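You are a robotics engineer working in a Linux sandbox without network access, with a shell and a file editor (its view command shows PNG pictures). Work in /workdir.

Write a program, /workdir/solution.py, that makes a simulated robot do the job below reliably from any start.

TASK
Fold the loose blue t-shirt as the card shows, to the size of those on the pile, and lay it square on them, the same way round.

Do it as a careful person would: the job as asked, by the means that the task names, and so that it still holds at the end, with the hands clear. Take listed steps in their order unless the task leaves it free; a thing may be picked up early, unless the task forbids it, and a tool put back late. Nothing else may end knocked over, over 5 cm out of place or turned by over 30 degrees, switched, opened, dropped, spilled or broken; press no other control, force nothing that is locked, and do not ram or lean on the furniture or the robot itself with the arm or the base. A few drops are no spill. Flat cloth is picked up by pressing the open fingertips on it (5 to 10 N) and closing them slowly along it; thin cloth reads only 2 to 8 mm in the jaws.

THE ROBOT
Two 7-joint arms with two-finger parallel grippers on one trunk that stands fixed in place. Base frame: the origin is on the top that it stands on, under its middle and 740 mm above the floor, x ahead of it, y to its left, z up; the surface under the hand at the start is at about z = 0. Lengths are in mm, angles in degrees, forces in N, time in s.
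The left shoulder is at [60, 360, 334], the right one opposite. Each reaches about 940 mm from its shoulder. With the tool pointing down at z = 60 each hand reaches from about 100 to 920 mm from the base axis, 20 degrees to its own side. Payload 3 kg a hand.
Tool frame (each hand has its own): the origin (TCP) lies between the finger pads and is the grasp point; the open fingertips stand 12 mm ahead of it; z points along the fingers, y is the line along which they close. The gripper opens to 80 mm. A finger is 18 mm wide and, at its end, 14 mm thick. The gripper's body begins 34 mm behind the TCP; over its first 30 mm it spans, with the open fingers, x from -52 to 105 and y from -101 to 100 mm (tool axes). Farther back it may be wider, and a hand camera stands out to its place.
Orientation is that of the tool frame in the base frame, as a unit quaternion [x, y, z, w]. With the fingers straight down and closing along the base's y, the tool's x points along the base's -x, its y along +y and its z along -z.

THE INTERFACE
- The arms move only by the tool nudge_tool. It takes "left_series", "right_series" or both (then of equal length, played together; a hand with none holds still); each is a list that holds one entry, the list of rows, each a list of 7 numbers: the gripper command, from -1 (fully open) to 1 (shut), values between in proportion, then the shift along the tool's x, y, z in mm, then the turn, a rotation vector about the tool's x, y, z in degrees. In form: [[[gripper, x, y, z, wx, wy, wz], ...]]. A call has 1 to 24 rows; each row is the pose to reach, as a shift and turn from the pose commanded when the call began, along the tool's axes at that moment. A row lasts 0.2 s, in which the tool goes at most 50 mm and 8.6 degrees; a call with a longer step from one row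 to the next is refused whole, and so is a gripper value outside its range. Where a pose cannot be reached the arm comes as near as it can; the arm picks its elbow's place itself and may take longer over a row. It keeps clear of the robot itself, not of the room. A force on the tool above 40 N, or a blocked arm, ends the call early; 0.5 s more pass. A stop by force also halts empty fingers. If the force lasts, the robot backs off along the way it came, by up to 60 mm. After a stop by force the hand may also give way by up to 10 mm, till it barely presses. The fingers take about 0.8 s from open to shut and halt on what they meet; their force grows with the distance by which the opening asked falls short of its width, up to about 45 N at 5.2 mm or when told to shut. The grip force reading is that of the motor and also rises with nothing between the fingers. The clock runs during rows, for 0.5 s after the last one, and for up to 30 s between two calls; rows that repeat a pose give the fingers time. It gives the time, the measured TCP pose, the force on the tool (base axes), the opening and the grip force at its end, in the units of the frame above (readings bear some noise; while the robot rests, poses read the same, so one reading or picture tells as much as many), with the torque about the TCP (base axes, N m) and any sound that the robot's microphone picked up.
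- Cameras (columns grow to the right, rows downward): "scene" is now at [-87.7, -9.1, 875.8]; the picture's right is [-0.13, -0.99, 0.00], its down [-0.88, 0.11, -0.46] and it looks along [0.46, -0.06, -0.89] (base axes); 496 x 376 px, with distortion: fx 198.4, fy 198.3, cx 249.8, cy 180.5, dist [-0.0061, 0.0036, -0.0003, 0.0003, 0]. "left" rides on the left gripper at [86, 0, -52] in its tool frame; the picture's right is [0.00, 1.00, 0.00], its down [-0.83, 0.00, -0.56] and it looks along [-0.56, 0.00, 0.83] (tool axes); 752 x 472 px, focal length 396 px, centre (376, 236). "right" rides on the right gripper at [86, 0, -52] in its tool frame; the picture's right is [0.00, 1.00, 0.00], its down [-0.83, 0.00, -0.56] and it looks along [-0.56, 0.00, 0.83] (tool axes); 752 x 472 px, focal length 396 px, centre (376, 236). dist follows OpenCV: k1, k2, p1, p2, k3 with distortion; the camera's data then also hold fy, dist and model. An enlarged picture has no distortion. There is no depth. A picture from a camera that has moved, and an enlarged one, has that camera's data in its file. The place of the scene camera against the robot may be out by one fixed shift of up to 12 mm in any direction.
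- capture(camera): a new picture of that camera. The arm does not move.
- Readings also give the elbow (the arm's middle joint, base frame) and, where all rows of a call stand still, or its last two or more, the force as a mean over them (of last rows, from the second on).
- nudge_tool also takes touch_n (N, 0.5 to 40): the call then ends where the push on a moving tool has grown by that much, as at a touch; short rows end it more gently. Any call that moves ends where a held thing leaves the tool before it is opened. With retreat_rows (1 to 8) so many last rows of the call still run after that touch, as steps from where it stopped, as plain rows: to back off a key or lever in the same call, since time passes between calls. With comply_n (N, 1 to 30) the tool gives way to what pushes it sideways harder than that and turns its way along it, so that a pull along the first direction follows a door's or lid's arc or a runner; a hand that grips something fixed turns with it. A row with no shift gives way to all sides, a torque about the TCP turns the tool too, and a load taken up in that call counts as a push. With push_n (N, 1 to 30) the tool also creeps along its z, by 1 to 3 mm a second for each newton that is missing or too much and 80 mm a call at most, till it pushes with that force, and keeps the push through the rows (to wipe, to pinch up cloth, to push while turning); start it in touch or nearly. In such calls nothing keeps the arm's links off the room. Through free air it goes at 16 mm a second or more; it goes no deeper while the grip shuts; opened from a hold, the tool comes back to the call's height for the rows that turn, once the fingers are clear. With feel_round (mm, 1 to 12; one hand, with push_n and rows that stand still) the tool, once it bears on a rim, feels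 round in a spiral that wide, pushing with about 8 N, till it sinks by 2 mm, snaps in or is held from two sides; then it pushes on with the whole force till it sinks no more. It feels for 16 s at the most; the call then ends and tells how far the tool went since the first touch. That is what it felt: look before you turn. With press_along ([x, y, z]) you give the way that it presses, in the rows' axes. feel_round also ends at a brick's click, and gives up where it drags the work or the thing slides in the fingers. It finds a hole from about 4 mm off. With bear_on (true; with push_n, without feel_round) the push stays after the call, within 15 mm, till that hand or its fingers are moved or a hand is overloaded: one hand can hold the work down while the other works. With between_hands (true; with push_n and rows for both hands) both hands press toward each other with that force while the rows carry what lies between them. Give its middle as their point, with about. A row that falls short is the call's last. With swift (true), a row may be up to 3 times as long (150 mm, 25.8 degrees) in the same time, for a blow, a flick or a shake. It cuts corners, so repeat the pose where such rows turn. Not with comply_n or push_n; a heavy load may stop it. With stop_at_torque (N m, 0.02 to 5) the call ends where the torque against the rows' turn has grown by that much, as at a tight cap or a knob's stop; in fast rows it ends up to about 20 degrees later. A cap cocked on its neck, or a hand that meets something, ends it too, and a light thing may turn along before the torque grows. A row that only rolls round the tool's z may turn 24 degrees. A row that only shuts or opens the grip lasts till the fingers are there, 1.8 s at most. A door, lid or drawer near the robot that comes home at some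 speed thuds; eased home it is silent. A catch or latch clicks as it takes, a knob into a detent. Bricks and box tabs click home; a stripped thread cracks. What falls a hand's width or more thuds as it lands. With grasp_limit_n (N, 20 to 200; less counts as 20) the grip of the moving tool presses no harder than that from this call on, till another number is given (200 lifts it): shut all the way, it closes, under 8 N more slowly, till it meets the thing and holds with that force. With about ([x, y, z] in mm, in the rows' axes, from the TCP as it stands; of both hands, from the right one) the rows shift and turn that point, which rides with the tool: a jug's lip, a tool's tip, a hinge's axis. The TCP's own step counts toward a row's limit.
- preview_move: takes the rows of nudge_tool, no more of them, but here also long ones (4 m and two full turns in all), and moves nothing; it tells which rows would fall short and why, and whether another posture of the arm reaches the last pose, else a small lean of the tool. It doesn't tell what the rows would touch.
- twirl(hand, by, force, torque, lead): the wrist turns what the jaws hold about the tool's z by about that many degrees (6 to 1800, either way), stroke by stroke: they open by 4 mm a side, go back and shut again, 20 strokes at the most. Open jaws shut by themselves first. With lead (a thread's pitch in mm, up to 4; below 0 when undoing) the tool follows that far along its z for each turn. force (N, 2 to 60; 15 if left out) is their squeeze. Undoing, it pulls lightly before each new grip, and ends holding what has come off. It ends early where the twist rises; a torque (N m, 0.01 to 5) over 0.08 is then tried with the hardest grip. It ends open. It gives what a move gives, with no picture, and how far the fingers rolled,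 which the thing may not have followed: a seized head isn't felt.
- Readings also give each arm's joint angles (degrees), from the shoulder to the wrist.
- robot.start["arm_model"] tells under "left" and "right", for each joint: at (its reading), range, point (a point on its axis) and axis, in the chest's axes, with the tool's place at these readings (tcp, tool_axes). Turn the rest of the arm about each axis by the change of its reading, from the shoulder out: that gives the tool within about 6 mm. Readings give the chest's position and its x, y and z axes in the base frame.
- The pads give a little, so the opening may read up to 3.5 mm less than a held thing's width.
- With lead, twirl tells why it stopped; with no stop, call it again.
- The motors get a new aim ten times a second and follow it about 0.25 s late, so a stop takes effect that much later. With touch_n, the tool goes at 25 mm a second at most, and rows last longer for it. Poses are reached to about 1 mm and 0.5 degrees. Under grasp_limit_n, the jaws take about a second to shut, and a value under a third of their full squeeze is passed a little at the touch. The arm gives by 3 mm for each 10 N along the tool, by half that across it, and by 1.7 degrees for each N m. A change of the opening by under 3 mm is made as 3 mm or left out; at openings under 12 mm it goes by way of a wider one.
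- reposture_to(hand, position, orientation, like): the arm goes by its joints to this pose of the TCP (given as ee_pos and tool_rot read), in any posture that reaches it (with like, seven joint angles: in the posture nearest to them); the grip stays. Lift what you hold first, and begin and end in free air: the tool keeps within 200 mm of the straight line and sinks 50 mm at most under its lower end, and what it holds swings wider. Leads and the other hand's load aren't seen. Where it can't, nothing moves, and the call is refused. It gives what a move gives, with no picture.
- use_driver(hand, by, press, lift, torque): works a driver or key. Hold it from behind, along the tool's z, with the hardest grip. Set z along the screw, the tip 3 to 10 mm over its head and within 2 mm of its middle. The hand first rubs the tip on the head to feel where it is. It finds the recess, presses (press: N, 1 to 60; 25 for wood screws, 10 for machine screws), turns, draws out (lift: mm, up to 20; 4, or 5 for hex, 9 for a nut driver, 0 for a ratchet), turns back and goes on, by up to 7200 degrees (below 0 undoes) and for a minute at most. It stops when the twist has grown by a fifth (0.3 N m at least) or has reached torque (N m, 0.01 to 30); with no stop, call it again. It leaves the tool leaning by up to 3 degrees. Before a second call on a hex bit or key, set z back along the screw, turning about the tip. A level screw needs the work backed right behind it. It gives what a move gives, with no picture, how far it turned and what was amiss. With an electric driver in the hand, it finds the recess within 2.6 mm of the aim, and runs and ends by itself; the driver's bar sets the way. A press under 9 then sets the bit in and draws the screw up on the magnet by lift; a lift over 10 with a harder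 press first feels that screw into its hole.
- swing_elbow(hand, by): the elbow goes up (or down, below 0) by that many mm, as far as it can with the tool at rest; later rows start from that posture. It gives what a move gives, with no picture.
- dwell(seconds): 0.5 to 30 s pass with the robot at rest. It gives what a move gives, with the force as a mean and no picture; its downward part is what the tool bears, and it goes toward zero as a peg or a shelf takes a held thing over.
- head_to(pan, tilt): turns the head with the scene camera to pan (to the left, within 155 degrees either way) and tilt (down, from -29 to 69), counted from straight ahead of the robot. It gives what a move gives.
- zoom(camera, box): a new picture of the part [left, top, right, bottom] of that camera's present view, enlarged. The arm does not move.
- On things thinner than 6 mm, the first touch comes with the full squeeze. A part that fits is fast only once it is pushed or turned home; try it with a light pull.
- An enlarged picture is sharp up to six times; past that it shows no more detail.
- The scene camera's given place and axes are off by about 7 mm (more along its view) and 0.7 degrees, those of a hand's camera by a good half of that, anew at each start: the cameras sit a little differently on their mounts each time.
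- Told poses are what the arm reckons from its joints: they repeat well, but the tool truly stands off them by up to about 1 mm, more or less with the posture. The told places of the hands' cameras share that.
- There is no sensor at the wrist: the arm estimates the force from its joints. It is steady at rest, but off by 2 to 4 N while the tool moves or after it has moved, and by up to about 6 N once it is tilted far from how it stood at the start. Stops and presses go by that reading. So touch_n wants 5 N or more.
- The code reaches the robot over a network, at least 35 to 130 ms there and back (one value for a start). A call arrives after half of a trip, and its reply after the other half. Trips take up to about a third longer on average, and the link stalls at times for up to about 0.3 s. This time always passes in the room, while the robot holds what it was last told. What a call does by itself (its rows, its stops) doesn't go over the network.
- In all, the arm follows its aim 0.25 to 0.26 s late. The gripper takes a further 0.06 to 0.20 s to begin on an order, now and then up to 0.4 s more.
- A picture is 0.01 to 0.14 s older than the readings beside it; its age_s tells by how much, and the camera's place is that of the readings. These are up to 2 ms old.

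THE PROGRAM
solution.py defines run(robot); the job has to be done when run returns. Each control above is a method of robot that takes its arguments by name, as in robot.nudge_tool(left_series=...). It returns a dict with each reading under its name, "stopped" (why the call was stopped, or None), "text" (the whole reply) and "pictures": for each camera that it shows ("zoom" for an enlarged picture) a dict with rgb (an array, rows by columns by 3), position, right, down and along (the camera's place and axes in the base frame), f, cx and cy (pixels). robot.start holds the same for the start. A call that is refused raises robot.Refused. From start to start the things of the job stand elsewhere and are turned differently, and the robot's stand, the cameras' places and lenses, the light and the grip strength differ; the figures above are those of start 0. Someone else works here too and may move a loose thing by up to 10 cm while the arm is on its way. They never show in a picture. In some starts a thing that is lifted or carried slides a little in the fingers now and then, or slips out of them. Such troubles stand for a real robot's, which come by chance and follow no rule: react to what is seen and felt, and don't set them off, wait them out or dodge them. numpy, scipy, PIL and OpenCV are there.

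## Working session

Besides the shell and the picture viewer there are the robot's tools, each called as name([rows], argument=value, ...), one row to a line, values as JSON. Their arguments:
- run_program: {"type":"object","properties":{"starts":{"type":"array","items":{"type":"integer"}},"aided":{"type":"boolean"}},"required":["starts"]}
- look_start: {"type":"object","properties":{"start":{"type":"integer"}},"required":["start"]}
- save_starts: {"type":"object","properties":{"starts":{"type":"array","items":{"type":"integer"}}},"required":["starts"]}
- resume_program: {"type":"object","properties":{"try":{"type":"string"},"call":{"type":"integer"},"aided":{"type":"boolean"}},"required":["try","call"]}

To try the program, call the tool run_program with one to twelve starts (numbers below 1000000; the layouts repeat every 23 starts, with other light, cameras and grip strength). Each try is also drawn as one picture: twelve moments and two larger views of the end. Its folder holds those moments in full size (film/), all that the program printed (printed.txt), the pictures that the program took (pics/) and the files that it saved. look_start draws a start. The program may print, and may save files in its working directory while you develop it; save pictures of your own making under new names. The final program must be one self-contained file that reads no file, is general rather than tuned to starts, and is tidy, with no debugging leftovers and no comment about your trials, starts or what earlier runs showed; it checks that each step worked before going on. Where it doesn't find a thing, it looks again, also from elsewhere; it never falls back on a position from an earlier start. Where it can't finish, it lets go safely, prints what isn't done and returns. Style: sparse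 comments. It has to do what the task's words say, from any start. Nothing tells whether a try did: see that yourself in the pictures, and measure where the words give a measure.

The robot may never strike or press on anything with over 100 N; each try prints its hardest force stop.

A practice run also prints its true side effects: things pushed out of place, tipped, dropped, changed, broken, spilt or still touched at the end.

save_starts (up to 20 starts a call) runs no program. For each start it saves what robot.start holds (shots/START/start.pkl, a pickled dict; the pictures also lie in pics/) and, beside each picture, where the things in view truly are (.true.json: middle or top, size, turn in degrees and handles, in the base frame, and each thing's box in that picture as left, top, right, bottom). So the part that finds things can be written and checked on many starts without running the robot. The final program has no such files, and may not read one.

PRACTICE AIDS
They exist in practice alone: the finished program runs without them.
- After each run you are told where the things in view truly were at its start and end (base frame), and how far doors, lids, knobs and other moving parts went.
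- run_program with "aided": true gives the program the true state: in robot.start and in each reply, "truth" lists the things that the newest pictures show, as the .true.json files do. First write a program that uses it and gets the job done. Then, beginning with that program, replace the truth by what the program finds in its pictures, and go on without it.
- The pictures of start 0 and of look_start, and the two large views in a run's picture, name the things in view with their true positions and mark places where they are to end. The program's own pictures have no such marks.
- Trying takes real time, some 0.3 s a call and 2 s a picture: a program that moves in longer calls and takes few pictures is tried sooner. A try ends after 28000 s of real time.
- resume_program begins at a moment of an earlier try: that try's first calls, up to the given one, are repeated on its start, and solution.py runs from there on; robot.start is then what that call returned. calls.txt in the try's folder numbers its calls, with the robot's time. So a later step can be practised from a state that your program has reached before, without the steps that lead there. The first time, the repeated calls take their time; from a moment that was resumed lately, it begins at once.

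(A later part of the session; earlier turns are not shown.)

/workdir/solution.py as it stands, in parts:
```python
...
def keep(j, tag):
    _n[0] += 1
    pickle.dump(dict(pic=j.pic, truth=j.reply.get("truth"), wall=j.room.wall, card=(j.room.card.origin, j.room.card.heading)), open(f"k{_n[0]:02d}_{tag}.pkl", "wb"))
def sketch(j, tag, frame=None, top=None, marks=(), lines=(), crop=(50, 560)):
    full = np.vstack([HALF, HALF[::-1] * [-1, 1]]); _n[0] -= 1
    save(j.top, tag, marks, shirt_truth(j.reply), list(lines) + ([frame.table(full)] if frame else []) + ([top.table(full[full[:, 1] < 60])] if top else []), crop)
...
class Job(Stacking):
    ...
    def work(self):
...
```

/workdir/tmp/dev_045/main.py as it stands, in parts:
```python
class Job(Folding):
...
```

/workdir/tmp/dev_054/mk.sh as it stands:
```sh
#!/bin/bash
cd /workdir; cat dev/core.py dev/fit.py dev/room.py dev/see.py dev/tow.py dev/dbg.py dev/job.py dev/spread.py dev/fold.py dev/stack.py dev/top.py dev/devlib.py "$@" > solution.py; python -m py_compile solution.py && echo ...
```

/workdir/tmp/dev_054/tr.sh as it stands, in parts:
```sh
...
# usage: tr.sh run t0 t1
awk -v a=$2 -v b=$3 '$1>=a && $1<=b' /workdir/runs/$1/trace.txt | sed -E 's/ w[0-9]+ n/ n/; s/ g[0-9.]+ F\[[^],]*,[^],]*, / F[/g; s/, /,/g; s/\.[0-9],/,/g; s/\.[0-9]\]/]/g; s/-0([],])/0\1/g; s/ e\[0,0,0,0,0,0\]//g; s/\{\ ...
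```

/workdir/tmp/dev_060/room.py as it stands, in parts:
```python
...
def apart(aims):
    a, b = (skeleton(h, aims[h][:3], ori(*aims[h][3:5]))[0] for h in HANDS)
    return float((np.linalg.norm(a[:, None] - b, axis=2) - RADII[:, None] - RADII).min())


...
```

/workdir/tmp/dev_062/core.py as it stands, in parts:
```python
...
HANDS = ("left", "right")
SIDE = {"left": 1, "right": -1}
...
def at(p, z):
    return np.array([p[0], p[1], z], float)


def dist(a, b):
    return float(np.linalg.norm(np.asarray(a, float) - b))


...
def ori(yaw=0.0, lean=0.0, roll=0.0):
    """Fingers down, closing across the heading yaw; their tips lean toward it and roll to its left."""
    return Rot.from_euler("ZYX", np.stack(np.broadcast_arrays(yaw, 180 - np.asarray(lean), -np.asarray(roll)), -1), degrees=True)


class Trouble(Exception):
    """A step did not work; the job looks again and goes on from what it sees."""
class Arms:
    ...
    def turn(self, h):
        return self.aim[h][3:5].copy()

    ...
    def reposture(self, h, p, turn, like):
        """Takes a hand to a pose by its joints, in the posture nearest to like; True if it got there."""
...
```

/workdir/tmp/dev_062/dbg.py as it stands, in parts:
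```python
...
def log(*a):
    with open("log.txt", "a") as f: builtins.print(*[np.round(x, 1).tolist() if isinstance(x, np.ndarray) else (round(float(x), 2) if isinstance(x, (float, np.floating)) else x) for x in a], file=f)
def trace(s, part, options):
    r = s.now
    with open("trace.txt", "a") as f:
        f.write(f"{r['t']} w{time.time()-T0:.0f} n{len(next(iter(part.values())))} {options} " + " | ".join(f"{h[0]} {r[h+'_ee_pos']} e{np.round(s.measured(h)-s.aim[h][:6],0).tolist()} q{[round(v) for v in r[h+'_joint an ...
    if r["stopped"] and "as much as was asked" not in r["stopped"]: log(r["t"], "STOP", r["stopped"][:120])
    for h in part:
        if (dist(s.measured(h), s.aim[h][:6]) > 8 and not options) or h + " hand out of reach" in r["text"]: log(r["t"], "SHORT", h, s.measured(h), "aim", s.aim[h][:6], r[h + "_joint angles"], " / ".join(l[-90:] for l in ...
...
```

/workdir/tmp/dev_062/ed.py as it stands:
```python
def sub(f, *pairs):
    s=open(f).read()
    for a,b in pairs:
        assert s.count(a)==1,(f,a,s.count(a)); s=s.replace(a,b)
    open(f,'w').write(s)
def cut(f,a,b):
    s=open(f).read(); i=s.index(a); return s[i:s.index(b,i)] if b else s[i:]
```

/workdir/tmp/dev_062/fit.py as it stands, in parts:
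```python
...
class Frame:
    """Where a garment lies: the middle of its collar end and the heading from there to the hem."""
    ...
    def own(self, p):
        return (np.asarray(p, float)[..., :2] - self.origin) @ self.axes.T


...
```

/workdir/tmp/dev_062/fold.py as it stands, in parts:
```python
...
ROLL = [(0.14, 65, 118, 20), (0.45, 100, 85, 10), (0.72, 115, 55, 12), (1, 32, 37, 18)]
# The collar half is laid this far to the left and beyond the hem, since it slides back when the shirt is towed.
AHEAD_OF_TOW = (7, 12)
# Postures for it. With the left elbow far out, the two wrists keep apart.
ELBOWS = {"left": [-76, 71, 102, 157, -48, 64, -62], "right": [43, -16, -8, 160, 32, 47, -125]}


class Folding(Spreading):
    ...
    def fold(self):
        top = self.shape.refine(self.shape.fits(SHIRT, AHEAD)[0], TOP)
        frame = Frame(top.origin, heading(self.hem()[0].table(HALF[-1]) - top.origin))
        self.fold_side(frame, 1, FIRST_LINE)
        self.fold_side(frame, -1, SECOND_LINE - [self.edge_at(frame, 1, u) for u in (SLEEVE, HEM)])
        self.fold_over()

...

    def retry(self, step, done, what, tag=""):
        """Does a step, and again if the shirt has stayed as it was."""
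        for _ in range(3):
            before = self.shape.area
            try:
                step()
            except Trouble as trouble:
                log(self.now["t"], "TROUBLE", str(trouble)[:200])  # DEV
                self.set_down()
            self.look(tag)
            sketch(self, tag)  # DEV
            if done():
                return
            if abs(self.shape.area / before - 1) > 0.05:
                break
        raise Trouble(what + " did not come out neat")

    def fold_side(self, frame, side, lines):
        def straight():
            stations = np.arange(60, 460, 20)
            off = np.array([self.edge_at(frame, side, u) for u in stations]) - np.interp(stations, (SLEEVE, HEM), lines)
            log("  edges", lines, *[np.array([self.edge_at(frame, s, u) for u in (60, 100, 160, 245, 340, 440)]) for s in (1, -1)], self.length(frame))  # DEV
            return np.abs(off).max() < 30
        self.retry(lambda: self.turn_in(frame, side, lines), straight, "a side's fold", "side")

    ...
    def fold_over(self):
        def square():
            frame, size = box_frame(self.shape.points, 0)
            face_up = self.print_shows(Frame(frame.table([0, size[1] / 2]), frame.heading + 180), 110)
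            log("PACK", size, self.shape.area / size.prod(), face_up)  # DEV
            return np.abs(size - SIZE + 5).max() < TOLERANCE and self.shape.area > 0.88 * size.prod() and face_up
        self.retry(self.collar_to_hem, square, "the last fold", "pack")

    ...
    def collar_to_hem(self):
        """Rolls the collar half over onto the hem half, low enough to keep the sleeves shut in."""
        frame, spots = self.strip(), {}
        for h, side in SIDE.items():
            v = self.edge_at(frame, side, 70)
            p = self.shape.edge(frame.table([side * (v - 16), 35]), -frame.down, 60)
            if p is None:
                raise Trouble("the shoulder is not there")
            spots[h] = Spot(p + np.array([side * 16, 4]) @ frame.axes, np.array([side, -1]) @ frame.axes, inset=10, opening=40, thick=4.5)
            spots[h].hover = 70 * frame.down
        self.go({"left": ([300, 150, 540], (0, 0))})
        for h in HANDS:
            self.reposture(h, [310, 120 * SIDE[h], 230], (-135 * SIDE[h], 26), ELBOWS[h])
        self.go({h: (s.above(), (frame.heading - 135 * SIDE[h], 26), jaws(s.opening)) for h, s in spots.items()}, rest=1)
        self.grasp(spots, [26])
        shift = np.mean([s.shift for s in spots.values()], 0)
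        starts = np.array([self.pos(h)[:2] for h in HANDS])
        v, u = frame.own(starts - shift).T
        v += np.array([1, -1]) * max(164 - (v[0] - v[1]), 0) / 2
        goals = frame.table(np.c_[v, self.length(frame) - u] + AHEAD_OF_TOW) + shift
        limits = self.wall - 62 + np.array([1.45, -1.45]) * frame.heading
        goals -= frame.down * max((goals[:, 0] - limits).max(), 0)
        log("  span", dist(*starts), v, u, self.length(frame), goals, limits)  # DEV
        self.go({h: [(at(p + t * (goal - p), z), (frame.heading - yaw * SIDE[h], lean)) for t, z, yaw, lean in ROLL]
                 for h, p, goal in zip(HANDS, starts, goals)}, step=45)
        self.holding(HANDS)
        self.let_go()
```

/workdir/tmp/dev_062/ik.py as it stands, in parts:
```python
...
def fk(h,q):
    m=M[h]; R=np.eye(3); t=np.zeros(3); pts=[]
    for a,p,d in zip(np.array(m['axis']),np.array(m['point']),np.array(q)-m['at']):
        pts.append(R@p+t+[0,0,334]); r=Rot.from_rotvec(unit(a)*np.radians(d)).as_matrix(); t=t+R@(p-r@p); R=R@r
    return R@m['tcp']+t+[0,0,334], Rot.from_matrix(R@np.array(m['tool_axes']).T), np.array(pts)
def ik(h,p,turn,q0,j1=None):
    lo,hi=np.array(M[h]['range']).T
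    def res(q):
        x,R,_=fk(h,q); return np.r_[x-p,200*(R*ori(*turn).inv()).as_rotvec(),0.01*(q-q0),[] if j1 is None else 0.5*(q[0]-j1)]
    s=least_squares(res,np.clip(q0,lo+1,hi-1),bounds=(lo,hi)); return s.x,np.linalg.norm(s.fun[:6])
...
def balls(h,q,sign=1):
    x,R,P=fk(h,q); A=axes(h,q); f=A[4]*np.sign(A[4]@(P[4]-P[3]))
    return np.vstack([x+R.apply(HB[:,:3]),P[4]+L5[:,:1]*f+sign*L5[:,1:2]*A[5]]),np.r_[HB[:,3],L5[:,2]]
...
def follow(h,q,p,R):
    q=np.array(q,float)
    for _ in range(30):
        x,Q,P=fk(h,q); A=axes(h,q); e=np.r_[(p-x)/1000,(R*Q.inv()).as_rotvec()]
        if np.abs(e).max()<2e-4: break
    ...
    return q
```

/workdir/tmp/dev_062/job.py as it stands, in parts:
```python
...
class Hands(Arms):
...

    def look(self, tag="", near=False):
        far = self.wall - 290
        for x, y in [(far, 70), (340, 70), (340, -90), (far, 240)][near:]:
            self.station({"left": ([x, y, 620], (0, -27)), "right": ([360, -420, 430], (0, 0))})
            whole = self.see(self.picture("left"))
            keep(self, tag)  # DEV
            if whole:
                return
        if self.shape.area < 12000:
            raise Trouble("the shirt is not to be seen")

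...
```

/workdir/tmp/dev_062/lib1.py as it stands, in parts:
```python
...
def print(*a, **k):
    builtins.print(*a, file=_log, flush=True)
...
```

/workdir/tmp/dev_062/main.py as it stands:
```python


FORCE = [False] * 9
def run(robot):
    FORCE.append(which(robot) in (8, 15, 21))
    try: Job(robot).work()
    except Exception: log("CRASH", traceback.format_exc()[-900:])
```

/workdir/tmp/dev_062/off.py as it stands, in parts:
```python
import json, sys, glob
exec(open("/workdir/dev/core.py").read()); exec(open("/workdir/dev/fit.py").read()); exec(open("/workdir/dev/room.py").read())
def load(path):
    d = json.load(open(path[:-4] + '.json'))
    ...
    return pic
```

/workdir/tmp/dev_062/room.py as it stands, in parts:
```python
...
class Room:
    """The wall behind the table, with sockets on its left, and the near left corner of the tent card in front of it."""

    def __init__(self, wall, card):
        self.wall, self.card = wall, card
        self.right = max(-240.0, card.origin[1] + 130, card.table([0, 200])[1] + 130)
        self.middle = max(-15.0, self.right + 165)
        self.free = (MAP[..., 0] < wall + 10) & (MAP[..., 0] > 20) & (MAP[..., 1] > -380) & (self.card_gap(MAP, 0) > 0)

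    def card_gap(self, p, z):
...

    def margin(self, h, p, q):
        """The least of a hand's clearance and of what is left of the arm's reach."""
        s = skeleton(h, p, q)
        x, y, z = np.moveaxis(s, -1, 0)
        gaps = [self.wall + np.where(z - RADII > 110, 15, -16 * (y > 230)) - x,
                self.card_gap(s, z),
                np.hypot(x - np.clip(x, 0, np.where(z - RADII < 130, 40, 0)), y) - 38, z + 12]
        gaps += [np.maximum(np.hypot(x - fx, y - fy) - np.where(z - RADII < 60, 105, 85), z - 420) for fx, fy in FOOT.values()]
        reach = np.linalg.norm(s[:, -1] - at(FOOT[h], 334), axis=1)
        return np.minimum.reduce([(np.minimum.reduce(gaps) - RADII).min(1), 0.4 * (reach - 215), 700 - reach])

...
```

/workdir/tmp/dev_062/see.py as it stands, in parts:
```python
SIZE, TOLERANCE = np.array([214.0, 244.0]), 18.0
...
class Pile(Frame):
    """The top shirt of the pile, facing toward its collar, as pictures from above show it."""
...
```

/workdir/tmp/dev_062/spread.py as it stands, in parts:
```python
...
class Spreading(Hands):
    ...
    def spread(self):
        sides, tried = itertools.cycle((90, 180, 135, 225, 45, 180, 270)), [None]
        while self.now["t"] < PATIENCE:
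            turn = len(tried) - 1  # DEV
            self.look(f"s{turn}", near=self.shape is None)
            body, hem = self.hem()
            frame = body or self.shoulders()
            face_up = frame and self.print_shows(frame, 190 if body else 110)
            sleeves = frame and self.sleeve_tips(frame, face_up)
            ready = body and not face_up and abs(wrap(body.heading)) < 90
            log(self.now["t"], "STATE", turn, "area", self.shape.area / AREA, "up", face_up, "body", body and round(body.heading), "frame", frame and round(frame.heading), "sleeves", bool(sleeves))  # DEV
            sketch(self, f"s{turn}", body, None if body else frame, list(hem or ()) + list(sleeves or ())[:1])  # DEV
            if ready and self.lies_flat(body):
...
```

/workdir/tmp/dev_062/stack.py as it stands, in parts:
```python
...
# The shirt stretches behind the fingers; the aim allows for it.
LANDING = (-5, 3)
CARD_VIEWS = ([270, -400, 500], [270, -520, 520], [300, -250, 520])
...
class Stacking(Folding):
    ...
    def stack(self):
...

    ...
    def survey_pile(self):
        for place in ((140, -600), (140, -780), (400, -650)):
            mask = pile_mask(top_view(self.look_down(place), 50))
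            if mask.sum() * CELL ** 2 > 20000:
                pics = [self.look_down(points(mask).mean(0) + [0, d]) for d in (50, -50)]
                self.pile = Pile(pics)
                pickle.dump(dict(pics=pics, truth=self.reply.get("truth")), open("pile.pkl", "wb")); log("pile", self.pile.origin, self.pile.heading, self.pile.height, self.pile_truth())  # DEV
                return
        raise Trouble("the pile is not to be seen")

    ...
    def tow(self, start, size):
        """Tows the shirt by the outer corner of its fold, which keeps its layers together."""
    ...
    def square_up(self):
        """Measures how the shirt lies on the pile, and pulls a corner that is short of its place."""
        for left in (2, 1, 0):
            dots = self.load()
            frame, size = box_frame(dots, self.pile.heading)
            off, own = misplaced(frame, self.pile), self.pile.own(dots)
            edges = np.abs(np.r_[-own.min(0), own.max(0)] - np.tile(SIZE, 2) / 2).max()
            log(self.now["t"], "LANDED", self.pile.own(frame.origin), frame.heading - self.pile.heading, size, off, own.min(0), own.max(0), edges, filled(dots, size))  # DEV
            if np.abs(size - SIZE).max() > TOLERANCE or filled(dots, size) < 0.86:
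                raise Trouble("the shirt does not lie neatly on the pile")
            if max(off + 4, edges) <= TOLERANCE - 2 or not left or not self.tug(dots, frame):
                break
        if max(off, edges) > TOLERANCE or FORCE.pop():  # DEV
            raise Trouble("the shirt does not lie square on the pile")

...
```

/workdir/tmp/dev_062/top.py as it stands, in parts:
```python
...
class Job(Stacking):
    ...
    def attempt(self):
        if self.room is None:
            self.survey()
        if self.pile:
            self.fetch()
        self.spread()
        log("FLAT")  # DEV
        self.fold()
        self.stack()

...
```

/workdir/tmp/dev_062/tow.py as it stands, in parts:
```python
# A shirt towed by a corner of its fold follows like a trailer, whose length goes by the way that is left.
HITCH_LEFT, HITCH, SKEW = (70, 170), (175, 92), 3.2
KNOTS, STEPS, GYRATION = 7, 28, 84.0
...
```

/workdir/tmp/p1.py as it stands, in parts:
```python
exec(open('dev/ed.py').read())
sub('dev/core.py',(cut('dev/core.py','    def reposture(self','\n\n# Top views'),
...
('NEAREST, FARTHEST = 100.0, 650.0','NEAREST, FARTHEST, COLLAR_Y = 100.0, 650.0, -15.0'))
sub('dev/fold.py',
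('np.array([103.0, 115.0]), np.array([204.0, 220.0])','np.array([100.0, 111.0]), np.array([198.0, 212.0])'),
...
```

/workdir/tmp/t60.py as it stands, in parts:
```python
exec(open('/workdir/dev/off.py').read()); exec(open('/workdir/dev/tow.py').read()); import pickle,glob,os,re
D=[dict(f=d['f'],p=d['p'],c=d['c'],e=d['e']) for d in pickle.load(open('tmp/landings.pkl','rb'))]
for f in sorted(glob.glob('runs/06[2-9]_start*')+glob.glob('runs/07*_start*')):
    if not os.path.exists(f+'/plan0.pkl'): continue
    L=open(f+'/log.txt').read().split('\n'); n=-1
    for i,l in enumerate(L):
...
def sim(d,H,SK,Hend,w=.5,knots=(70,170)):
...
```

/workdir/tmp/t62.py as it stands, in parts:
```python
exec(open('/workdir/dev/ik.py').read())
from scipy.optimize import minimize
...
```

```bash
cd /workdir; cat > tmp/t63.py <<'E'
exec(open('/workdir/dev/ik.py').read()); import sys,re
exec(open('/workdir/dev/tow.py').read())
TOW_LEFT, TOW_HEIGHT = (0, 24, 75, 150, 225, 420, 560), (28, 50, 85, 95, 85, 60, 0)
for d in sys.argv[1:]:
    p=pickle.load(open(d+'/plan0.pkl','rb')); hand,pull=p['hand'],p['pull']
    L=open(d+'/log.txt').read(); wall=float(re.search(r'^room (\S+)',L,re.M).group(1))
    T=[l for l in open(d+'/trace.txt')]
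    i=next(i for i,l in enumerate(T) if ' r [' in l and l.count('[')<6 and dist(eval(l[l.index('} r ')+4:l.index(' e[')])[:2],hand[0])<4 and float(re.search(r' g([\d.]+)',l).group(1))>10) if 1 else 0
    q=np.array(eval(re.search(r'q(\[.*?\])',T[i]).group(1)),float)
    x,R,_=fk('right',q); yaw=(R*ori().inv()).as_euler('ZYX',degrees=True)[0]
    room=Room(wall,Frame(*p['card'])); gone=np.arange(len(hand))*dist(*hand[:2])
    heights=np.minimum(p['pile'][2]+np.interp(gone[-1]-gone,TOW_LEFT,TOW_HEIGHT),40+0.8*gone); out=[]
    for a,z,w in zip(hand,heights,pull-pull[0]):
        t,m=room.turn('right',[at(a,z)],{yaw+w:0}); q=follow('right',q,at(a,z),ori(*t)); c,r=balls('right',q)
        out.append((*a,z,*t,m,*q,(room.card_gap(c,c[:,2])-r).min(),(np.maximum(np.hypot(c[:9,0]-60,c[:9,1]+360),0)-r[:9]).min()))
    out=np.array(out)
    if len(sys.argv)==2: print('\n'.join(str(o.round().astype(int).tolist()) for o in out))
    print(d,'max j4',out[:,9].max().round(),'min margin',out[:,5].min().round(),'card',out[:,13].min().round(),'foot',out[:,14].min().round(),'lean',out[:,4].min(),out[:,4].max(),'maxjump',abs(np.diff(out[:,4])).max())
E
python tmp/t63.py runs/062_start109; python tmp/t63.py runs/062_start* runs/060_start{69,71,72,75,78,79,80,81,83,87,88}
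```

```text
[461, -96, 40, -47, 0, 49, 18, 24, 13, 139, -18, 18, 93, 223, 377]
[442, -117, 60, -43, 0, 59, 14, 18, 16, 145, -16, 18, 88, 217, 351]
[424, -138, 60, -40, 0, 52, 11, 16, 16, 150, -17, 15, 83, 210, 327]
[407, -161, 60, -36, 0, 41, 9, 13, 17, 155, -18, 13, 78, 194, 304]
[392, -185, 60, -32, 0, 32, 6, 11, 18, 159, -18, 11, 73, 177, 283]
[378, -210, 60, -29, 0, 23, 2, 9, 18, 163, -18, 9, 67, 161, 265]
[366, -235, 60, -26, -6, 20, -14, 8, 33, 165, 1, 13, 44, 141, 255]
[355, -261, 60, -22, -12, 20, -22, 6, 38, 165, 10, 20, 28, 123, 237]
[344, -287, 60, -19, -18, 22, -26, 6, 37, 164, 12, 28, 19, 101, 220]
[335, -314, 70, -17, -18, 17, -29, 1, 36, 166, 13, 30, 12, 96, 201]
[327, -341, 83, -14, -24, 22, -32, -1, 34, 164, 11, 40, 6, 70, 194]
[319, -368, 95, -12, -24, 19, -34, -5, 32, 165, 9, 43, 1, 74, 184]
[312, -395, 107, -10, -24, 18, -36, -9, 29, 166, 7, 46, -4, 82, 178]
[306, -422, 119, -8, -24, 17, -38, -12, 27, 166, 5, 48, -8, 95, 177]
[299, -450, 123, -7, -24, 18, -41, -12, 24, 166, 1, 49, -12, 107, 181]
[292, -477, 127, -6, -24, 19, -44, -12, 22, 166, -3, 49, -15, 119, 188]
[285, -504, 130, -6, -24, 20, -47, -12, 20, 165, -6, 49, -17, 132, 197]
[276, -531, 134, -7, -24, 22, -50, -12, 17, 164, -9, 49, -19, 147, 207]
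[265, -557, 138, -8, -18, 17, -52, -15, 13, 166, -9, 44, -24, 171, 212]
[253, -582, 141, -10, -18, 20, -55, -14, 11, 165, -11, 44, -26, 187, 224]
[237, -606, 145, -14, -12, 15, -58, -16, 7, 167, -9, 39, -30, 209, 229]
[219, -627, 149, -18, -12, 19, -61, -15, 4, 166, -10, 39, -30, 227, 237]
[198, -646, 152, -24, -12, 21, -64, -15, 2, 164, -11, 40, -29, 247, 243]
[174, -661, 154, -29, -6, 15, -66, -16, -2, 167, -8, 35, -32, 272, 241]
[147, -671, 150, -35, -6, 16, -70, -15, -4, 167, -9, 34, -31, 293, 243]
[120, -679, 146, -40, -6, 16, -73, -14, -7, 166, -10, 33, -31, 315, 244]
[93, -685, 132, -44, -6, 17, -76, -11, -9, 166, -11, 30, -30, 334, 247]
[65, -688, 113, -48, -6, 17, -79, -7, -11, 166, -12, 26, -30, 352, 249]
[37, -688, 88, -53, -6, 18, -81, -1, -14, 165, -12, 20, -30, 367, 250]
runs/062_start109 max j4 167.0 min margin 15.0 card 70.0 foot 177.0 lean -24.0 0.0 maxjump 6.0
runs/062_start100 max j4 167.0 min margin 15.0 card 112.0 foot 199.0 lean -24.0 0.0 maxjump 6.0
runs/062_start105 max j4 167.0 min margin 15.0 card 77.0 foot 154.0 lean -36.0 0.0 maxjump 12.0
runs/062_start107 max j4 167.0 min margin 15.0 card 71.0 foot 170.0 lean -30.0 0.0 maxjump 6.0
runs/062_start108 max j4 167.0 min margin 15.0 card 78.0 foot 163.0 lean -30.0 0.0 maxjump 6.0
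runs/062_start109 max j4 167.0 min margin 15.0 card 70.0 foot 177.0 lean -24.0 0.0 maxjump 6.0
runs/062_start112 max j4 167.0 min margin 15.0 card 98.0 foot 177.0 lean -24.0 0.0 maxjump 6.0
runs/062_start113 max j4 167.0 min margin 15.0 card 81.0 foot 173.0 lean -30.0 0.0 maxjump 12.0
runs/062_start114 max j4 166.0 min margin 18.0 card 132.0 foot 240.0 lean 0.0 0.0 maxjump 0.0
runs/062_start93 max j4 167.0 min margin 15.0 card 157.0 foot 170.0 lean -30.0 0.0 maxjump 12.0
runs/062_start96 max j4 167.0 min margin 15.0 card 81.0 foot 173.0 lean -30.0 0.0 maxjump 6.0
runs/062_start97 max j4 167.0 min margin 15.0 card 40.0 foot 159.0 lean -30.0 0.0 maxjump 6.0Traceback (most recent call last):
  File "/workdir/tmp/t63.py", line 8, in <module>
    i=next(i for i,l in enumerate(T) if ' r [' in l and l.count('[')<6 and dist(eval(l[l.index('} r ')+4:l.index(' e[')])[:2],hand[0])<4 and float(re.search(r' g([\d.]+)',l).group(1))>10) if 1 else 0
      ~~~~^^^^^^^^^^^^^^^^^^^^^^^^^^^^^^^^^^^^^^^^^^^^^^^^^^^^^^^^^^^^^^^^^^^^^^^^^^^^^^^^^^^^^^^^^^^^^^^^^^^^^^^^^^^^^^^^^^^^^^^^^^^^^^^^^^^^^^^^^^^^^^^^^^^^^^^^^^^^^^^^^^^^^^^^^^^^^^^^^
StopIteration
```

```bash
cd /workdir; python - <<'E'
exec(open('dev/ed.py').read())
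sub('dev/fold.py',
 ('AHEAD_OF_TOW = (7, 12)','AHEAD_OF_TOW = (4, 14)'),
 ('''# Postures for it. With the left elbow far out, the two wrists keep apart.
ELBOWS = {"left": [-76, 71, 102, 157, -48, 64, -62], "right": [43, -16, -8, 160, 32, 47, -125]}
''','''# The way into its postures: hand, place, turn and joints. With the left elbow far out, the two wrists keep apart.
POSTURES = [("left", (300, -55, 345), (-68, -19), (-28, 12, 93, 114, -12, 86, 2)),
            ("left", (310, 120, 230), (-135, 26), (-77, 72, 103, 157, -48, 64, -62)),
            ("right", (310, -120, 230), (135, 26), (43, -16, -8, 160, 32, 47, -125))]
'''),
 ('''        for h in HANDS:
            self.reposture(h, [310, 120 * SIDE[h], 230], (-135 * SIDE[h], 26), ELBOWS[h])
''','''        if not all(self.reposture(*posture) for posture in POSTURES):
            raise Trouble("the arms do not get into their postures")
'''),
 ('''        v += np.array([1, -1]) * max(164 - (v[0] - v[1]), 0) / 2
''','''        v = v.mean() + np.array([1, -1]) * ROLL_SPAN / 2
'''),
 ('''# The collar half is laid''','''# The least distance at which the two hands do not touch at its end.
ROLL_SPAN = 161
# The collar half is laid'''))
sub('dev/tow.py',('(70, 170), (175, 92), 3.2','(70, 170), (168, 72), 5.8'))
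sub('dev/stack.py',('LANDING = (-5, 3)','LANDING = (-3, 4)'),
 ('''                self.pile = Pile(pics)
''','''                self.pile = self.room.pile = Pile(pics)
'''))
sub('dev/room.py',('self.wall, self.card = wall, card','self.wall, self.card, self.pile = wall, card, None'),
 ('''        reach = np.linalg''','''        if self.pile:
            gaps.append(np.maximum((np.abs(self.pile.own(s)) - SIZE / 2).max(-1), z + 12 - self.pile.height))
        reach = np.linalg'''),
 ('"""The wall behind the table, with sockets on its left, and the near left corner of the tent card in front of it."""',
  '"""The wall behind the table, with sockets on its left, the near left corner of the tent card, and the pile."""'))
E
grep -n "ELBOWS" dev/*.py | grep -v "^dev/e"; grep -h "  span" runs/06[02]_start*/log.txt | grep "\[" | cut -c1-110; grep -h "^PACK" runs/06[02]_start*/log.txt
cat > tmp/t64.py <<'E'
exec(open('/workdir/tmp/t60.py').read().split('y=np.array')[0])
y=np.array([np.mean(d['e']) for d in D])
for x in ((92,3.2,175),(72,5.8,168),(70,5,166),(66,6.57,166,.58),(72,6.5,168)):
    r=y-np.array([sim(d,*x) for d in D]); print(x,r.mean().round(2),r.std().round(2))
E
python tmp/t64.py
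```

```text
  span 166.45 [82.9, -83.5] [27.7, 27.4] 485.01 [[615.2, 50.2], [605.9, -116.0]] [615.2, 624.8]
  span 156.26 [81.8, -82.2] [25.5, 26.5] 486.06 [[650.2, 64.2], [648.0, -99.8]] [667.4, 668.6]
  span 156.83 [84.5, -79.5] [29.5, 28.9] 490.99 [[619.3, 69.3], [618.5, -94.7]] [619.3, 620.7]
  span 155.27 [80.3, -83.7] [35.3, 31.6] 489.73 [[637.7, 72.0], [645.4, -91.8]] [678.0, 674.0]
  span 161.51 [85.2, -78.8] [30.0, 35.6] 490.05 [[616.1, 56.9], [606.9, -106.9]] [616.1, 619.9]
  span 150.27 [85.3, -78.7] [30.5, 25.6] 489.34 [[653.5, 66.6], [657.0, -97.4]] [665.3, 666.7]
  span 176.76 [88.0, -88.1] [25.6, 41.0] 481.79 [[613.4, 158.0], [632.1, -17.7]] [684.1, 651.9]
  span 159.58 [83.1, -80.9] [26.2, 33.5] 488.97 [[617.1, 60.2], [613.9, -103.9]] [618.1, 613.9]
  span 162.27 [83.4, -80.6] [26.0, 26.1] 484.27 [[624.0, 115.0], [641.7, -48.0]] [677.0, 659.0]
  span 164.2 [81.9, -82.1] [24.6, 36.1] 489.7 [[617.9, 60.3], [610.2, -103.9]] [617.9, 614.1]
  span 154.9 [83.8, -80.2] [24.4, 26.8] 486.09 [[646.8, 68.8], [648.3, -95.2]] [672.0, 668.0]
  span 162.93 [79.6, -84.4] [27.2, 26.1] 487.08 [[619.8, 154.3], [645.5, -7.7]] [682.5, 657.5]
  span 162.66 [76.6, -87.4] [37.1, 24.0] 486.14 [[608.6, 135.3], [644.4, -25.2]] [681.6, 658.4]
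  span 158.32 [83.3, -80.7] [25.5, 28.5] 486.06 [[652.7, 71.0], [651.3, -93.0]] [672.8, 671.2]
  span 149.12 [87.1, -76.9] [27.5, 40.2] 490.09 [[611.7, 73.8], [590.6, -89.3]] [611.7, 620.3]
  span 156.3 [81.9, -82.1] [28.7, 33.2] 489.93 [[647.2, 77.3], [652.8, -86.7]] [685.1, 674.9]
  span 156.82 [84.6, -79.4] [26.8, 30.1] 488.46 [[657.1, 62.5], [649.6, -101.4]] [663.9, 668.1]
  span 158.17 [82.4, -81.6] [27.2, 30.8] 485.92 [[654.6, 53.2], [651.3, -110.8]] [666.2, 665.8]
  span 168.91 [85.6, -82.8] [21.6, 35.2] 485.65 [[655.2, 80.5], [643.1, -88.0]] [666.7, 665.3]
  span 171.58 [86.2, -85.3] [30.6, 27.8] 485.08 [[652.9, 72.3], [662.3, -99.0]] [669.2, 662.8]
  span 157.67 [85.3, -78.7] [29.2, 26.6] 487.81 [[635.8, 114.0], [653.2, -49.1]] [675.4, 660.6]
  span 160.15 [84.4, -79.6] [27.5, 35.3] 486.44 [[656.6, 80.6], [653.7, -83.6]] [672.5, 667.5]
  span 163.43 [81.1, -82.9] [30.5, 34.2] 491.42 [[646.5, 64.1], [641.0, -99.9]] [673.1, 674.9]
  span 169.19 [82.3, -86.9] [27.0, 29.0] 486.59 [[651.8, 64.3], [654.3, -104.9]] [676.2, 671.8]
  span 172.45 [85.3, -87.1] [28.7, 30.1] 486.89 [[649.7, 80.0], [655.0, -92.4]] [671.2, 664.8]
  span 163.53 [83.6, -80.4] [28.8, 28.8] 490.04 [[645.4, 78.5], [645.2, -85.5]] [671.9, 672.1]
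  span 152.32 [84.8, -79.2] [29.0, 30.0] 486.22 [[649.9, 79.6], [645.7, -84.3]] [662.4, 665.6]
PACK [205.8, 241.9] 0.94
PACK [212.0, 246.0] 0.94
PACK [214.0, 236.0] 0.94
PACK [208.5, 238.7] 0.94
PACK [206.0, 242.0] 0.95
PACK [210.0, 240.0] 0.95
PACK [215.1, 248.7] 0.92
PACK [210.2, 239.5] 0.96
PACK [206.4, 236.6] 0.94
PACK [209.5, 238.5] 0.92
PACK [208.6, 237.7] 0.93
PACK [204.0, 393.3] 0.93 False
PACK [213.1, 240.5] 0.92 True
PACK [208.5, 231.1] 0.93 True
PACK [218.2, 243.3] 0.92 True
PACK [211.3, 241.6] 0.93 True
PACK [206.5, 244.1] 0.93 True
PACK [213.4, 236.8] 0.94 True
PACK [229.8, 239.5] 0.9 True
PACK [220.0, 238.0] 0.9 True
PACK [211.4, 240.7] 0.94 True
PACK [209.5, 230.4] 0.95 True
PACK [209.2, 237.6] 0.96 True
PACK [218.0, 240.0] 0.95 True
PACK [216.0, 240.0] 0.94 True
PACK [218.0, 240.0] 0.94 True
PACK [213.0, 243.8] 0.92 True
(92, 3.2, 175) 1.24 2.77
(72, 5.8, 168) 0.22 2.55
(70, 5, 166) 1.24 2.54
(66, 6.57, 166, 0.58) -0.02 2.53
(72, 6.5, 168) -0.48 2.55
```

```bash
cd /workdir; python - <<'E'
exec(open('dev/ed.py').read())
sub('dev/job.py',('def look(self, tag="", near=False):','def look(self, near=False):'),('keep(self, tag)  # DEV','keep(self, self.tag)  # DEV'))
sub('dev/spread.py',('''            self.look(f"s{turn}", near=self.shape is None)''','''            self.tag = f"s{turn}"  # DEV
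            self.look(near=self.shape is None)'''))
sub('dev/fold.py',('def retry(self, step, done, what, tag=""):','def retry(self, step, done, what):'),
 ('''            self.look(tag)
            sketch(self, tag)  # DEV''','''            self.tag = "side" if "side" in what else "pack"  # DEV
            self.look()
            sketch(self, self.tag)  # DEV'''),
 (''', "a side's fold", "side")''',''', "a side's fold")'''),(''', "the last fold", "pack")''',''', "the last fold")'''))
sub('dev/stack.py',('TOLERANCE or FORCE.pop():  # DEV','TOLERANCE:'))
open('dev/main.py','w').write('''

def run(robot):
    try: Job(robot).work()
    except Exception: log("CRASH", traceback.format_exc()[-900:])
''')
open('dev/head.txt','w').write('''"""Folds the loose t-shirt as the card shows and lays it square on the pile. Lengths are in mm, angles in degrees."""
''')
open('dev/final.py','w').write('''import re, sys
text = open("dev/head.txt").read()
for f in "core fit room see tow job spread fold stack top".split(): text += open(f"dev/{f}.py").read()
text = "".join(l for l in text.splitlines(True) if not l.rstrip().endswith("# DEV"))
text = re.sub(r"\\n\\n\\n(?=    )", "\\n\\n", text).rstrip() + "\\n\\n\\ndef run(robot):\\n    Job(robot).work()\\n"
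open(sys.argv[1] if len(sys.argv) > 1 else "solution.py", "w").write(text)
compile(text, "solution.py", "exec"); print(len(text.splitlines()), "lines; longest", max(map(len, text.splitlines())))
''')
E
python dev/final.py tmp/final.py; python -m pyflakes tmp/final.py 2>&1 | head; awk 'length>130' tmp/final.py | wc -l; dev/mk.sh dev/main.py; T=250 LOAD=runs/060_start83 python dev/mock.py 0 runs/052_start9/k03_s1.pkl T2 flat half strip pack; grep -E "CRASH|Error|ROUND|FETCH|TUG|LANDED" tmp/mock/log.txt | head
```

```text
1196 lines; longest 160
python3.13: No module named pyflakes
14
ok
Done: the shirt lies folded and square on the pile.
191.6 LANDED [-5.0, 8.0] -0.0 [210.0, 236.0] 8.0 [-110.0, -110.0] [100.0, 126.0] 12.0 0.95
```

```bash
cd /workdir; mkdir -p tmp/dev_063; cp dev/{core,fit,room,see,tow,job,spread,fold,stack,top}.py tmp/dev_063/
```

```text
(no output)
```

run_program(starts=[1012,1014,1015,1018,1020,1021,1023,1024,1026,1027,1030,1033])

```text
start 1012: the program ran to its end; ended at 267 s after 151 calls; force stops 0; side effects: none; picture: runs/063_start1012/film.png
truly, at the start (base frame, mm): blue t-shirt middle [185.0, -132.0, 26.0], its own corners (two of the hem, then the upper outer ends) [[127.0, -147.0, 6.0], [159.0, -104.0, 2.0], [190.0, -166.0, 1.0], [203.0, 13.0, 7.0]], the middle of its top edge [229.0, -99.0, 2.0], 21% lying open; folding card middle [467.0, -567.0, 133.0], turned -100.0 degrees
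truly, at the end (base frame, mm): blue t-shirt middle [-1.0, -592.0, 75.0], its own corners (two of the hem, then the upper outer ends) [[134.0, -542.0, 72.0], [126.0, -641.0, 82.0], [-57.0, -651.0, 71.0], [-50.0, -530.0, 71.0]], the middle of its top edge [102.0, -610.0, 72.0], 28% lying open
Done: the shirt lies folded and square on the pile.

start 1014: the program ran to its end; ended at 354 s after 206 calls; force stops 0; side effects: none; picture: runs/063_start1014/film.png
truly, at the start (base frame, mm): blue t-shirt middle [162.0, -129.0, 26.0], its own corners (two of the hem, then the upper outer ends) [[120.0, -173.0, 6.0], [126.0, -119.0, 2.0], [184.0, -156.0, 1.0], [101.0, 4.0, 7.0]], the middle of its top edge [183.0, -78.0, 2.0], 20% lying open; folding card middle [561.0, -699.0, 133.0], turned -85.0 degrees; folded blue t-shirt middle [196.0, -602.0, 52.0], turned -115.0 degrees
truly, at the end (base frame, mm): blue t-shirt middle [186.0, -616.0, 75.0], its own corners (two of the hem, then the upper outer ends) [[315.0, -655.0, 70.0], [258.0, -707.0, 71.0], [128.0, -676.0, 74.0], [164.0, -539.0, 71.0]], the middle of its top edge [295.0, -660.0, 71.0], 27% lying open; folded blue t-shirt middle [196.0, -602.0, 52.0], turned -115.0 degrees
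Done: the shirt lies folded and square on the pile.

start 1015: the program ran to its end; ended at 269 s after 149 calls; force stops 0; side effects: none; picture: runs/063_start1015/film.png
truly, at the start (base frame, mm): blue t-shirt middle [170.0, -114.0, 26.0], its own corners (two of the hem, then the upper outer ends) [[118.0, -143.0, 6.0], [140.0, -94.0, 2.0], [184.0, -147.0, 1.0], [155.0, 31.0, 7.0]], the middle of its top edge [207.0, -72.0, 2.0], 20% lying open; folding card middle [517.0, -724.0, 133.0], turned -96.0 degrees; folded blue t-shirt middle [145.0, -583.0, 52.0], turned -103.0 degrees
truly, at the end (base frame, mm): blue t-shirt middle [131.0, -594.0, 75.0], its own corners (two of the hem, then the upper outer ends) [[268.0, -592.0, 74.0], [239.0, -666.0, 77.0], [86.0, -606.0, 67.0], [98.0, -515.0, 78.0]], the middle of its top edge [231.0, -635.0, 69.0], 27% lying open; folded blue t-shirt middle [145.0, -583.0, 52.0], turned -103.0 degrees
Done: the shirt lies folded and square on the pile.

start 1018: the program ran to its end; ended at 446 s after 248 calls; force stops 0; side effects: none; picture: runs/063_start1018/film.png
truly, at the start (base frame, mm): blue t-shirt middle [225.0, -174.0, 26.0], its own corners (two of the hem, then the upper outer ends) [[166.0, -184.0, 6.0], [202.0, -144.0, 2.0], [227.0, -209.0, 1.0], [255.0, -31.0, 7.0]], the middle of its top edge [272.0, -145.0, 2.0], 20% lying open; folding card middle [481.0, -546.0, 133.0], turned -95.0 degrees; folded blue t-shirt middle [186.0, -565.0, 52.0], turned -97.0 degrees
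truly, at the end (base frame, mm): blue t-shirt middle [170.0, -569.0, 75.0], its own corners (two of the hem, then the upper outer ends) [[309.0, -547.0, 77.0], [302.0, -611.0, 76.0], [139.0, -588.0, 70.0], [134.0, -488.0, 83.0]], the middle of its top edge [267.0, -599.0, 72.0], 28% lying open; folded blue t-shirt middle [186.0, -565.0, 52.0], turned -97.0 degrees
Done: the shirt lies folded and square on the pile.

start 1020: the program ran to its end; ended at 935 s after 527 calls; force stops 0; side effects: none; picture: runs/063_start1020/film.png
truly, at the start (base frame, mm): blue t-shirt middle [191.0, -125.0, 26.0], its own corners (two of the hem, then the upper outer ends) [[132.0, -132.0, 6.0], [170.0, -94.0, 2.0], [192.0, -160.0, 1.0], [229.0, 16.0, 7.0]], the middle of its top edge [240.0, -99.0, 2.0], 20% lying open; folding card middle [576.0, -477.0, 133.0], turned -101.0 degrees; folded blue t-shirt middle [156.0, -581.0, 52.0], turned -111.0 degrees
truly, at the end (base frame, mm): blue t-shirt middle [147.0, -588.0, 74.0], its own corners (two of the hem, then the upper outer ends) [[274.0, -617.0, 74.0], [223.0, -681.0, 71.0], [186.0, -615.0, 72.0], [145.0, -471.0, 77.0]], the middle of its top edge [248.0, -637.0, 68.0], 28% lying open; folded blue t-shirt middle [157.0, -581.0, 52.0], turned -112.0 degrees
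Done: the shirt lies folded and square on the pile.

start 1021: the program ran to its end; ended at 253 s after 150 calls; force stops 0; side effects: none; picture: runs/063_start1021/film.png
truly, at the start (base frame, mm): blue t-shirt middle [191.0, -107.0, 26.0], its own corners (two of the hem, then the upper outer ends) [[138.0, -133.0, 6.0], [161.0, -85.0, 2.0], [203.0, -139.0, 1.0], [181.0, 39.0, 7.0]], the middle of its top edge [229.0, -66.0, 2.0], 21% lying open; folding card middle [499.0, -550.0, 133.0], turned -104.0 degrees
truly, at the end (base frame, mm): blue t-shirt middle [16.0, -615.0, 75.0], its own corners (two of the hem, then the upper outer ends) [[152.0, -583.0, 78.0], [137.0, -680.0, 81.0], [-19.0, -664.0, 79.0], [-33.0, -519.0, 70.0]], the middle of its top edge [118.0, -641.0, 68.0], 28% lying open; folded blue t-shirt middle [32.0, -621.0, 52.0], turned -96.0 degrees
Done: the shirt lies folded and square on the pile.

start 1023: the program ran to its end; ended at 457 s after 257 calls; force stops 0; side effects: none; picture: runs/063_start1023/film.png
truly, at the start (base frame, mm): blue t-shirt middle [181.0, -12.0, 26.0], its own corners (two of the hem, then the upper outer ends) [[133.0, -46.0, 6.0], [148.0, 5.0, 2.0], [198.0, -42.0, 1.0], [148.0, 130.0, 7.0]], the middle of its top edge [212.0, 34.0, 2.0], 20% lying open; folding card middle [478.0, -441.0, 133.0], turned -94.0 degrees; folded blue t-shirt middle [121.0, -580.0, 52.0], turned -103.0 degrees
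truly, at the end (base frame, mm): blue t-shirt middle [103.0, -575.0, 76.0], its own corners (two of the hem, then the upper outer ends) [[240.0, -567.0, 78.0], [206.0, -626.0, 73.0], [54.0, -635.0, 71.0], [73.0, -489.0, 71.0]], the middle of its top edge [212.0, -601.0, 70.0], 27% lying open; folded blue t-shirt middle [121.0, -580.0, 52.0], turned -103.0 degrees
Done: the shirt lies folded and square on the pile.

start 1024: the program ran to its end; ended at 777 s after 421 calls; force stops 0; side effects: none; picture: runs/063_start1024/film.png
truly, at the start (base frame, mm): blue t-shirt middle [196.0, -117.0, 26.0], its own corners (two of the hem, then the upper outer ends) [[137.0, -122.0, 6.0], [176.0, -86.0, 2.0], [195.0, -152.0, 1.0], [239.0, 23.0, 7.0]], the middle of its top edge [246.0, -93.0, 2.0], 20% lying open; folding card middle [428.0, -698.0, 133.0], turned -110.0 degrees
truly, at the end (base frame, mm): blue t-shirt middle [35.0, -652.0, 74.0], its own corners (two of the hem, then the upper outer ends) [[177.0, -663.0, 70.0], [138.0, -741.0, 73.0], [-14.0, -703.0, 71.0], [17.0, -547.0, 76.0]], the middle of its top edge [129.0, -674.0, 68.0], 29% lying open; folded blue t-shirt middle [52.0, -650.0, 52.0], turned -109.0 degrees
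Done: the shirt lies folded and square on the pile.

start 1026: the program ran to its end; ended at 256 s after 146 calls; force stops 0; side effects: none; picture: runs/063_start1026/film.png
truly, at the start (base frame, mm): blue t-shirt middle [190.0, -53.0, 26.0], its own corners (two of the hem, then the upper outer ends) [[131.0, -60.0, 6.0], [169.0, -22.0, 2.0], [190.0, -88.0, 1.0], [230.0, 88.0, 7.0]], the middle of its top edge [239.0, -27.0, 2.0], 21% lying open; folding card middle [530.0, -482.0, 133.0], turned -78.0 degrees
truly, at the end (base frame, mm): blue t-shirt middle [173.0, -592.0, 75.0], its own corners (two of the hem, then the upper outer ends) [[294.0, -520.0, 70.0], [305.0, -589.0, 76.0], [138.0, -639.0, 71.0], [137.0, -550.0, 71.0]], the middle of its top edge [277.0, -595.0, 75.0], 28% lying open; folded blue t-shirt middle [185.0, -584.0, 52.0], turned -77.0 degrees
Done: the shirt lies folded and square on the pile.

start 1027: the program ran to its end; ended at 269 s after 152 calls; force stops 0; side effects: none; picture: runs/063_start1027/film.png
truly, at the start (base frame, mm): blue t-shirt middle [178.0, -96.0, 26.0], its own corners (two of the hem, then the upper outer ends) [[120.0, -112.0, 6.0], [152.0, -69.0, 2.0], [183.0, -131.0, 1.0], [195.0, 49.0, 7.0]], the middle of its top edge [222.0, -64.0, 2.0], 20% lying open; folding card middle [440.0, -700.0, 133.0], turned -107.0 degrees; folded blue t-shirt middle [110.0, -610.0, 10.0], turned -83.0 degrees
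truly, at the end (base frame, mm): blue t-shirt middle [90.0, -627.0, 75.0], its own corners (two of the hem, then the upper outer ends) [[213.0, -579.0, 77.0], [226.0, -642.0, 80.0], [43.0, -693.0, 72.0], [53.0, -585.0, 73.0]], the middle of its top edge [195.0, -622.0, 70.0], 28% lying open; folded blue t-shirt middle [104.0, -620.0, 52.0], turned -81.0 degrees
Done: the shirt lies folded and square on the pile.

start 1030: the program ran to its end; ended at 274 s after 152 calls; force stops 0; side effects: none; picture: runs/063_start1030/film.png
truly, at the start (base frame, mm): blue t-shirt middle [189.0, -113.0, 26.0], its own corners (two of the hem, then the upper outer ends) [[137.0, -143.0, 6.0], [157.0, -93.0, 2.0], [203.0, -145.0, 1.0], [169.0, 31.0, 7.0]], the middle of its top edge [224.0, -70.0, 2.0], 20% lying open; folding card middle [524.0, -536.0, 133.0], turned -99.0 degrees; folded blue t-shirt middle [63.0, -584.0, 52.0], turned -86.0 degrees; folded blue t-shirt middle [76.0, -581.0, 31.0], turned -85.0 degrees
truly, at the end (base frame, mm): blue t-shirt middle [53.0, -583.0, 75.0], its own corners (two of the hem, then the upper outer ends) [[178.0, -545.0, 77.0], [186.0, -613.0, 72.0], [13.0, -644.0, 75.0], [8.0, -487.0, 81.0]], the middle of its top edge [158.0, -599.0, 68.0], 28% lying open; folded blue t-shirt middle [63.0, -584.0, 52.0], turned -86.0 degrees
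Done: the shirt lies folded and square on the pile.

start 1033: the program ran to its end; ended at 297 s after 165 calls; force stops 0; side effects: none; picture: runs/063_start1033/film.png
truly, at the start (base frame, mm): blue t-shirt middle [200.0, -131.0, 26.0], its own corners (two of the hem, then the upper outer ends) [[151.0, -164.0, 6.0], [167.0, -113.0, 2.0], [216.0, -162.0, 1.0], [171.0, 12.0, 7.0]], the middle of its top edge [232.0, -86.0, 2.0], 20% lying open; folding card middle [569.0, -498.0, 133.0], turned -81.0 degrees; folded blue t-shirt middle [159.0, -588.0, 52.0], turned -108.0 degrees
truly, at the end (base frame, mm): blue t-shirt middle [143.0, -578.0, 74.0], its own corners (two of the hem, then the upper outer ends) [[280.0, -582.0, 73.0], [256.0, -658.0, 75.0], [98.0, -591.0, 76.0], [126.0, -479.0, 81.0]], the middle of its top edge [241.0, -627.0, 68.0], 28% lying open; folded blue t-shirt middle [159.0, -588.0, 52.0], turned -108.0 degrees
Done: the shirt lies folded and square on the pile.
```

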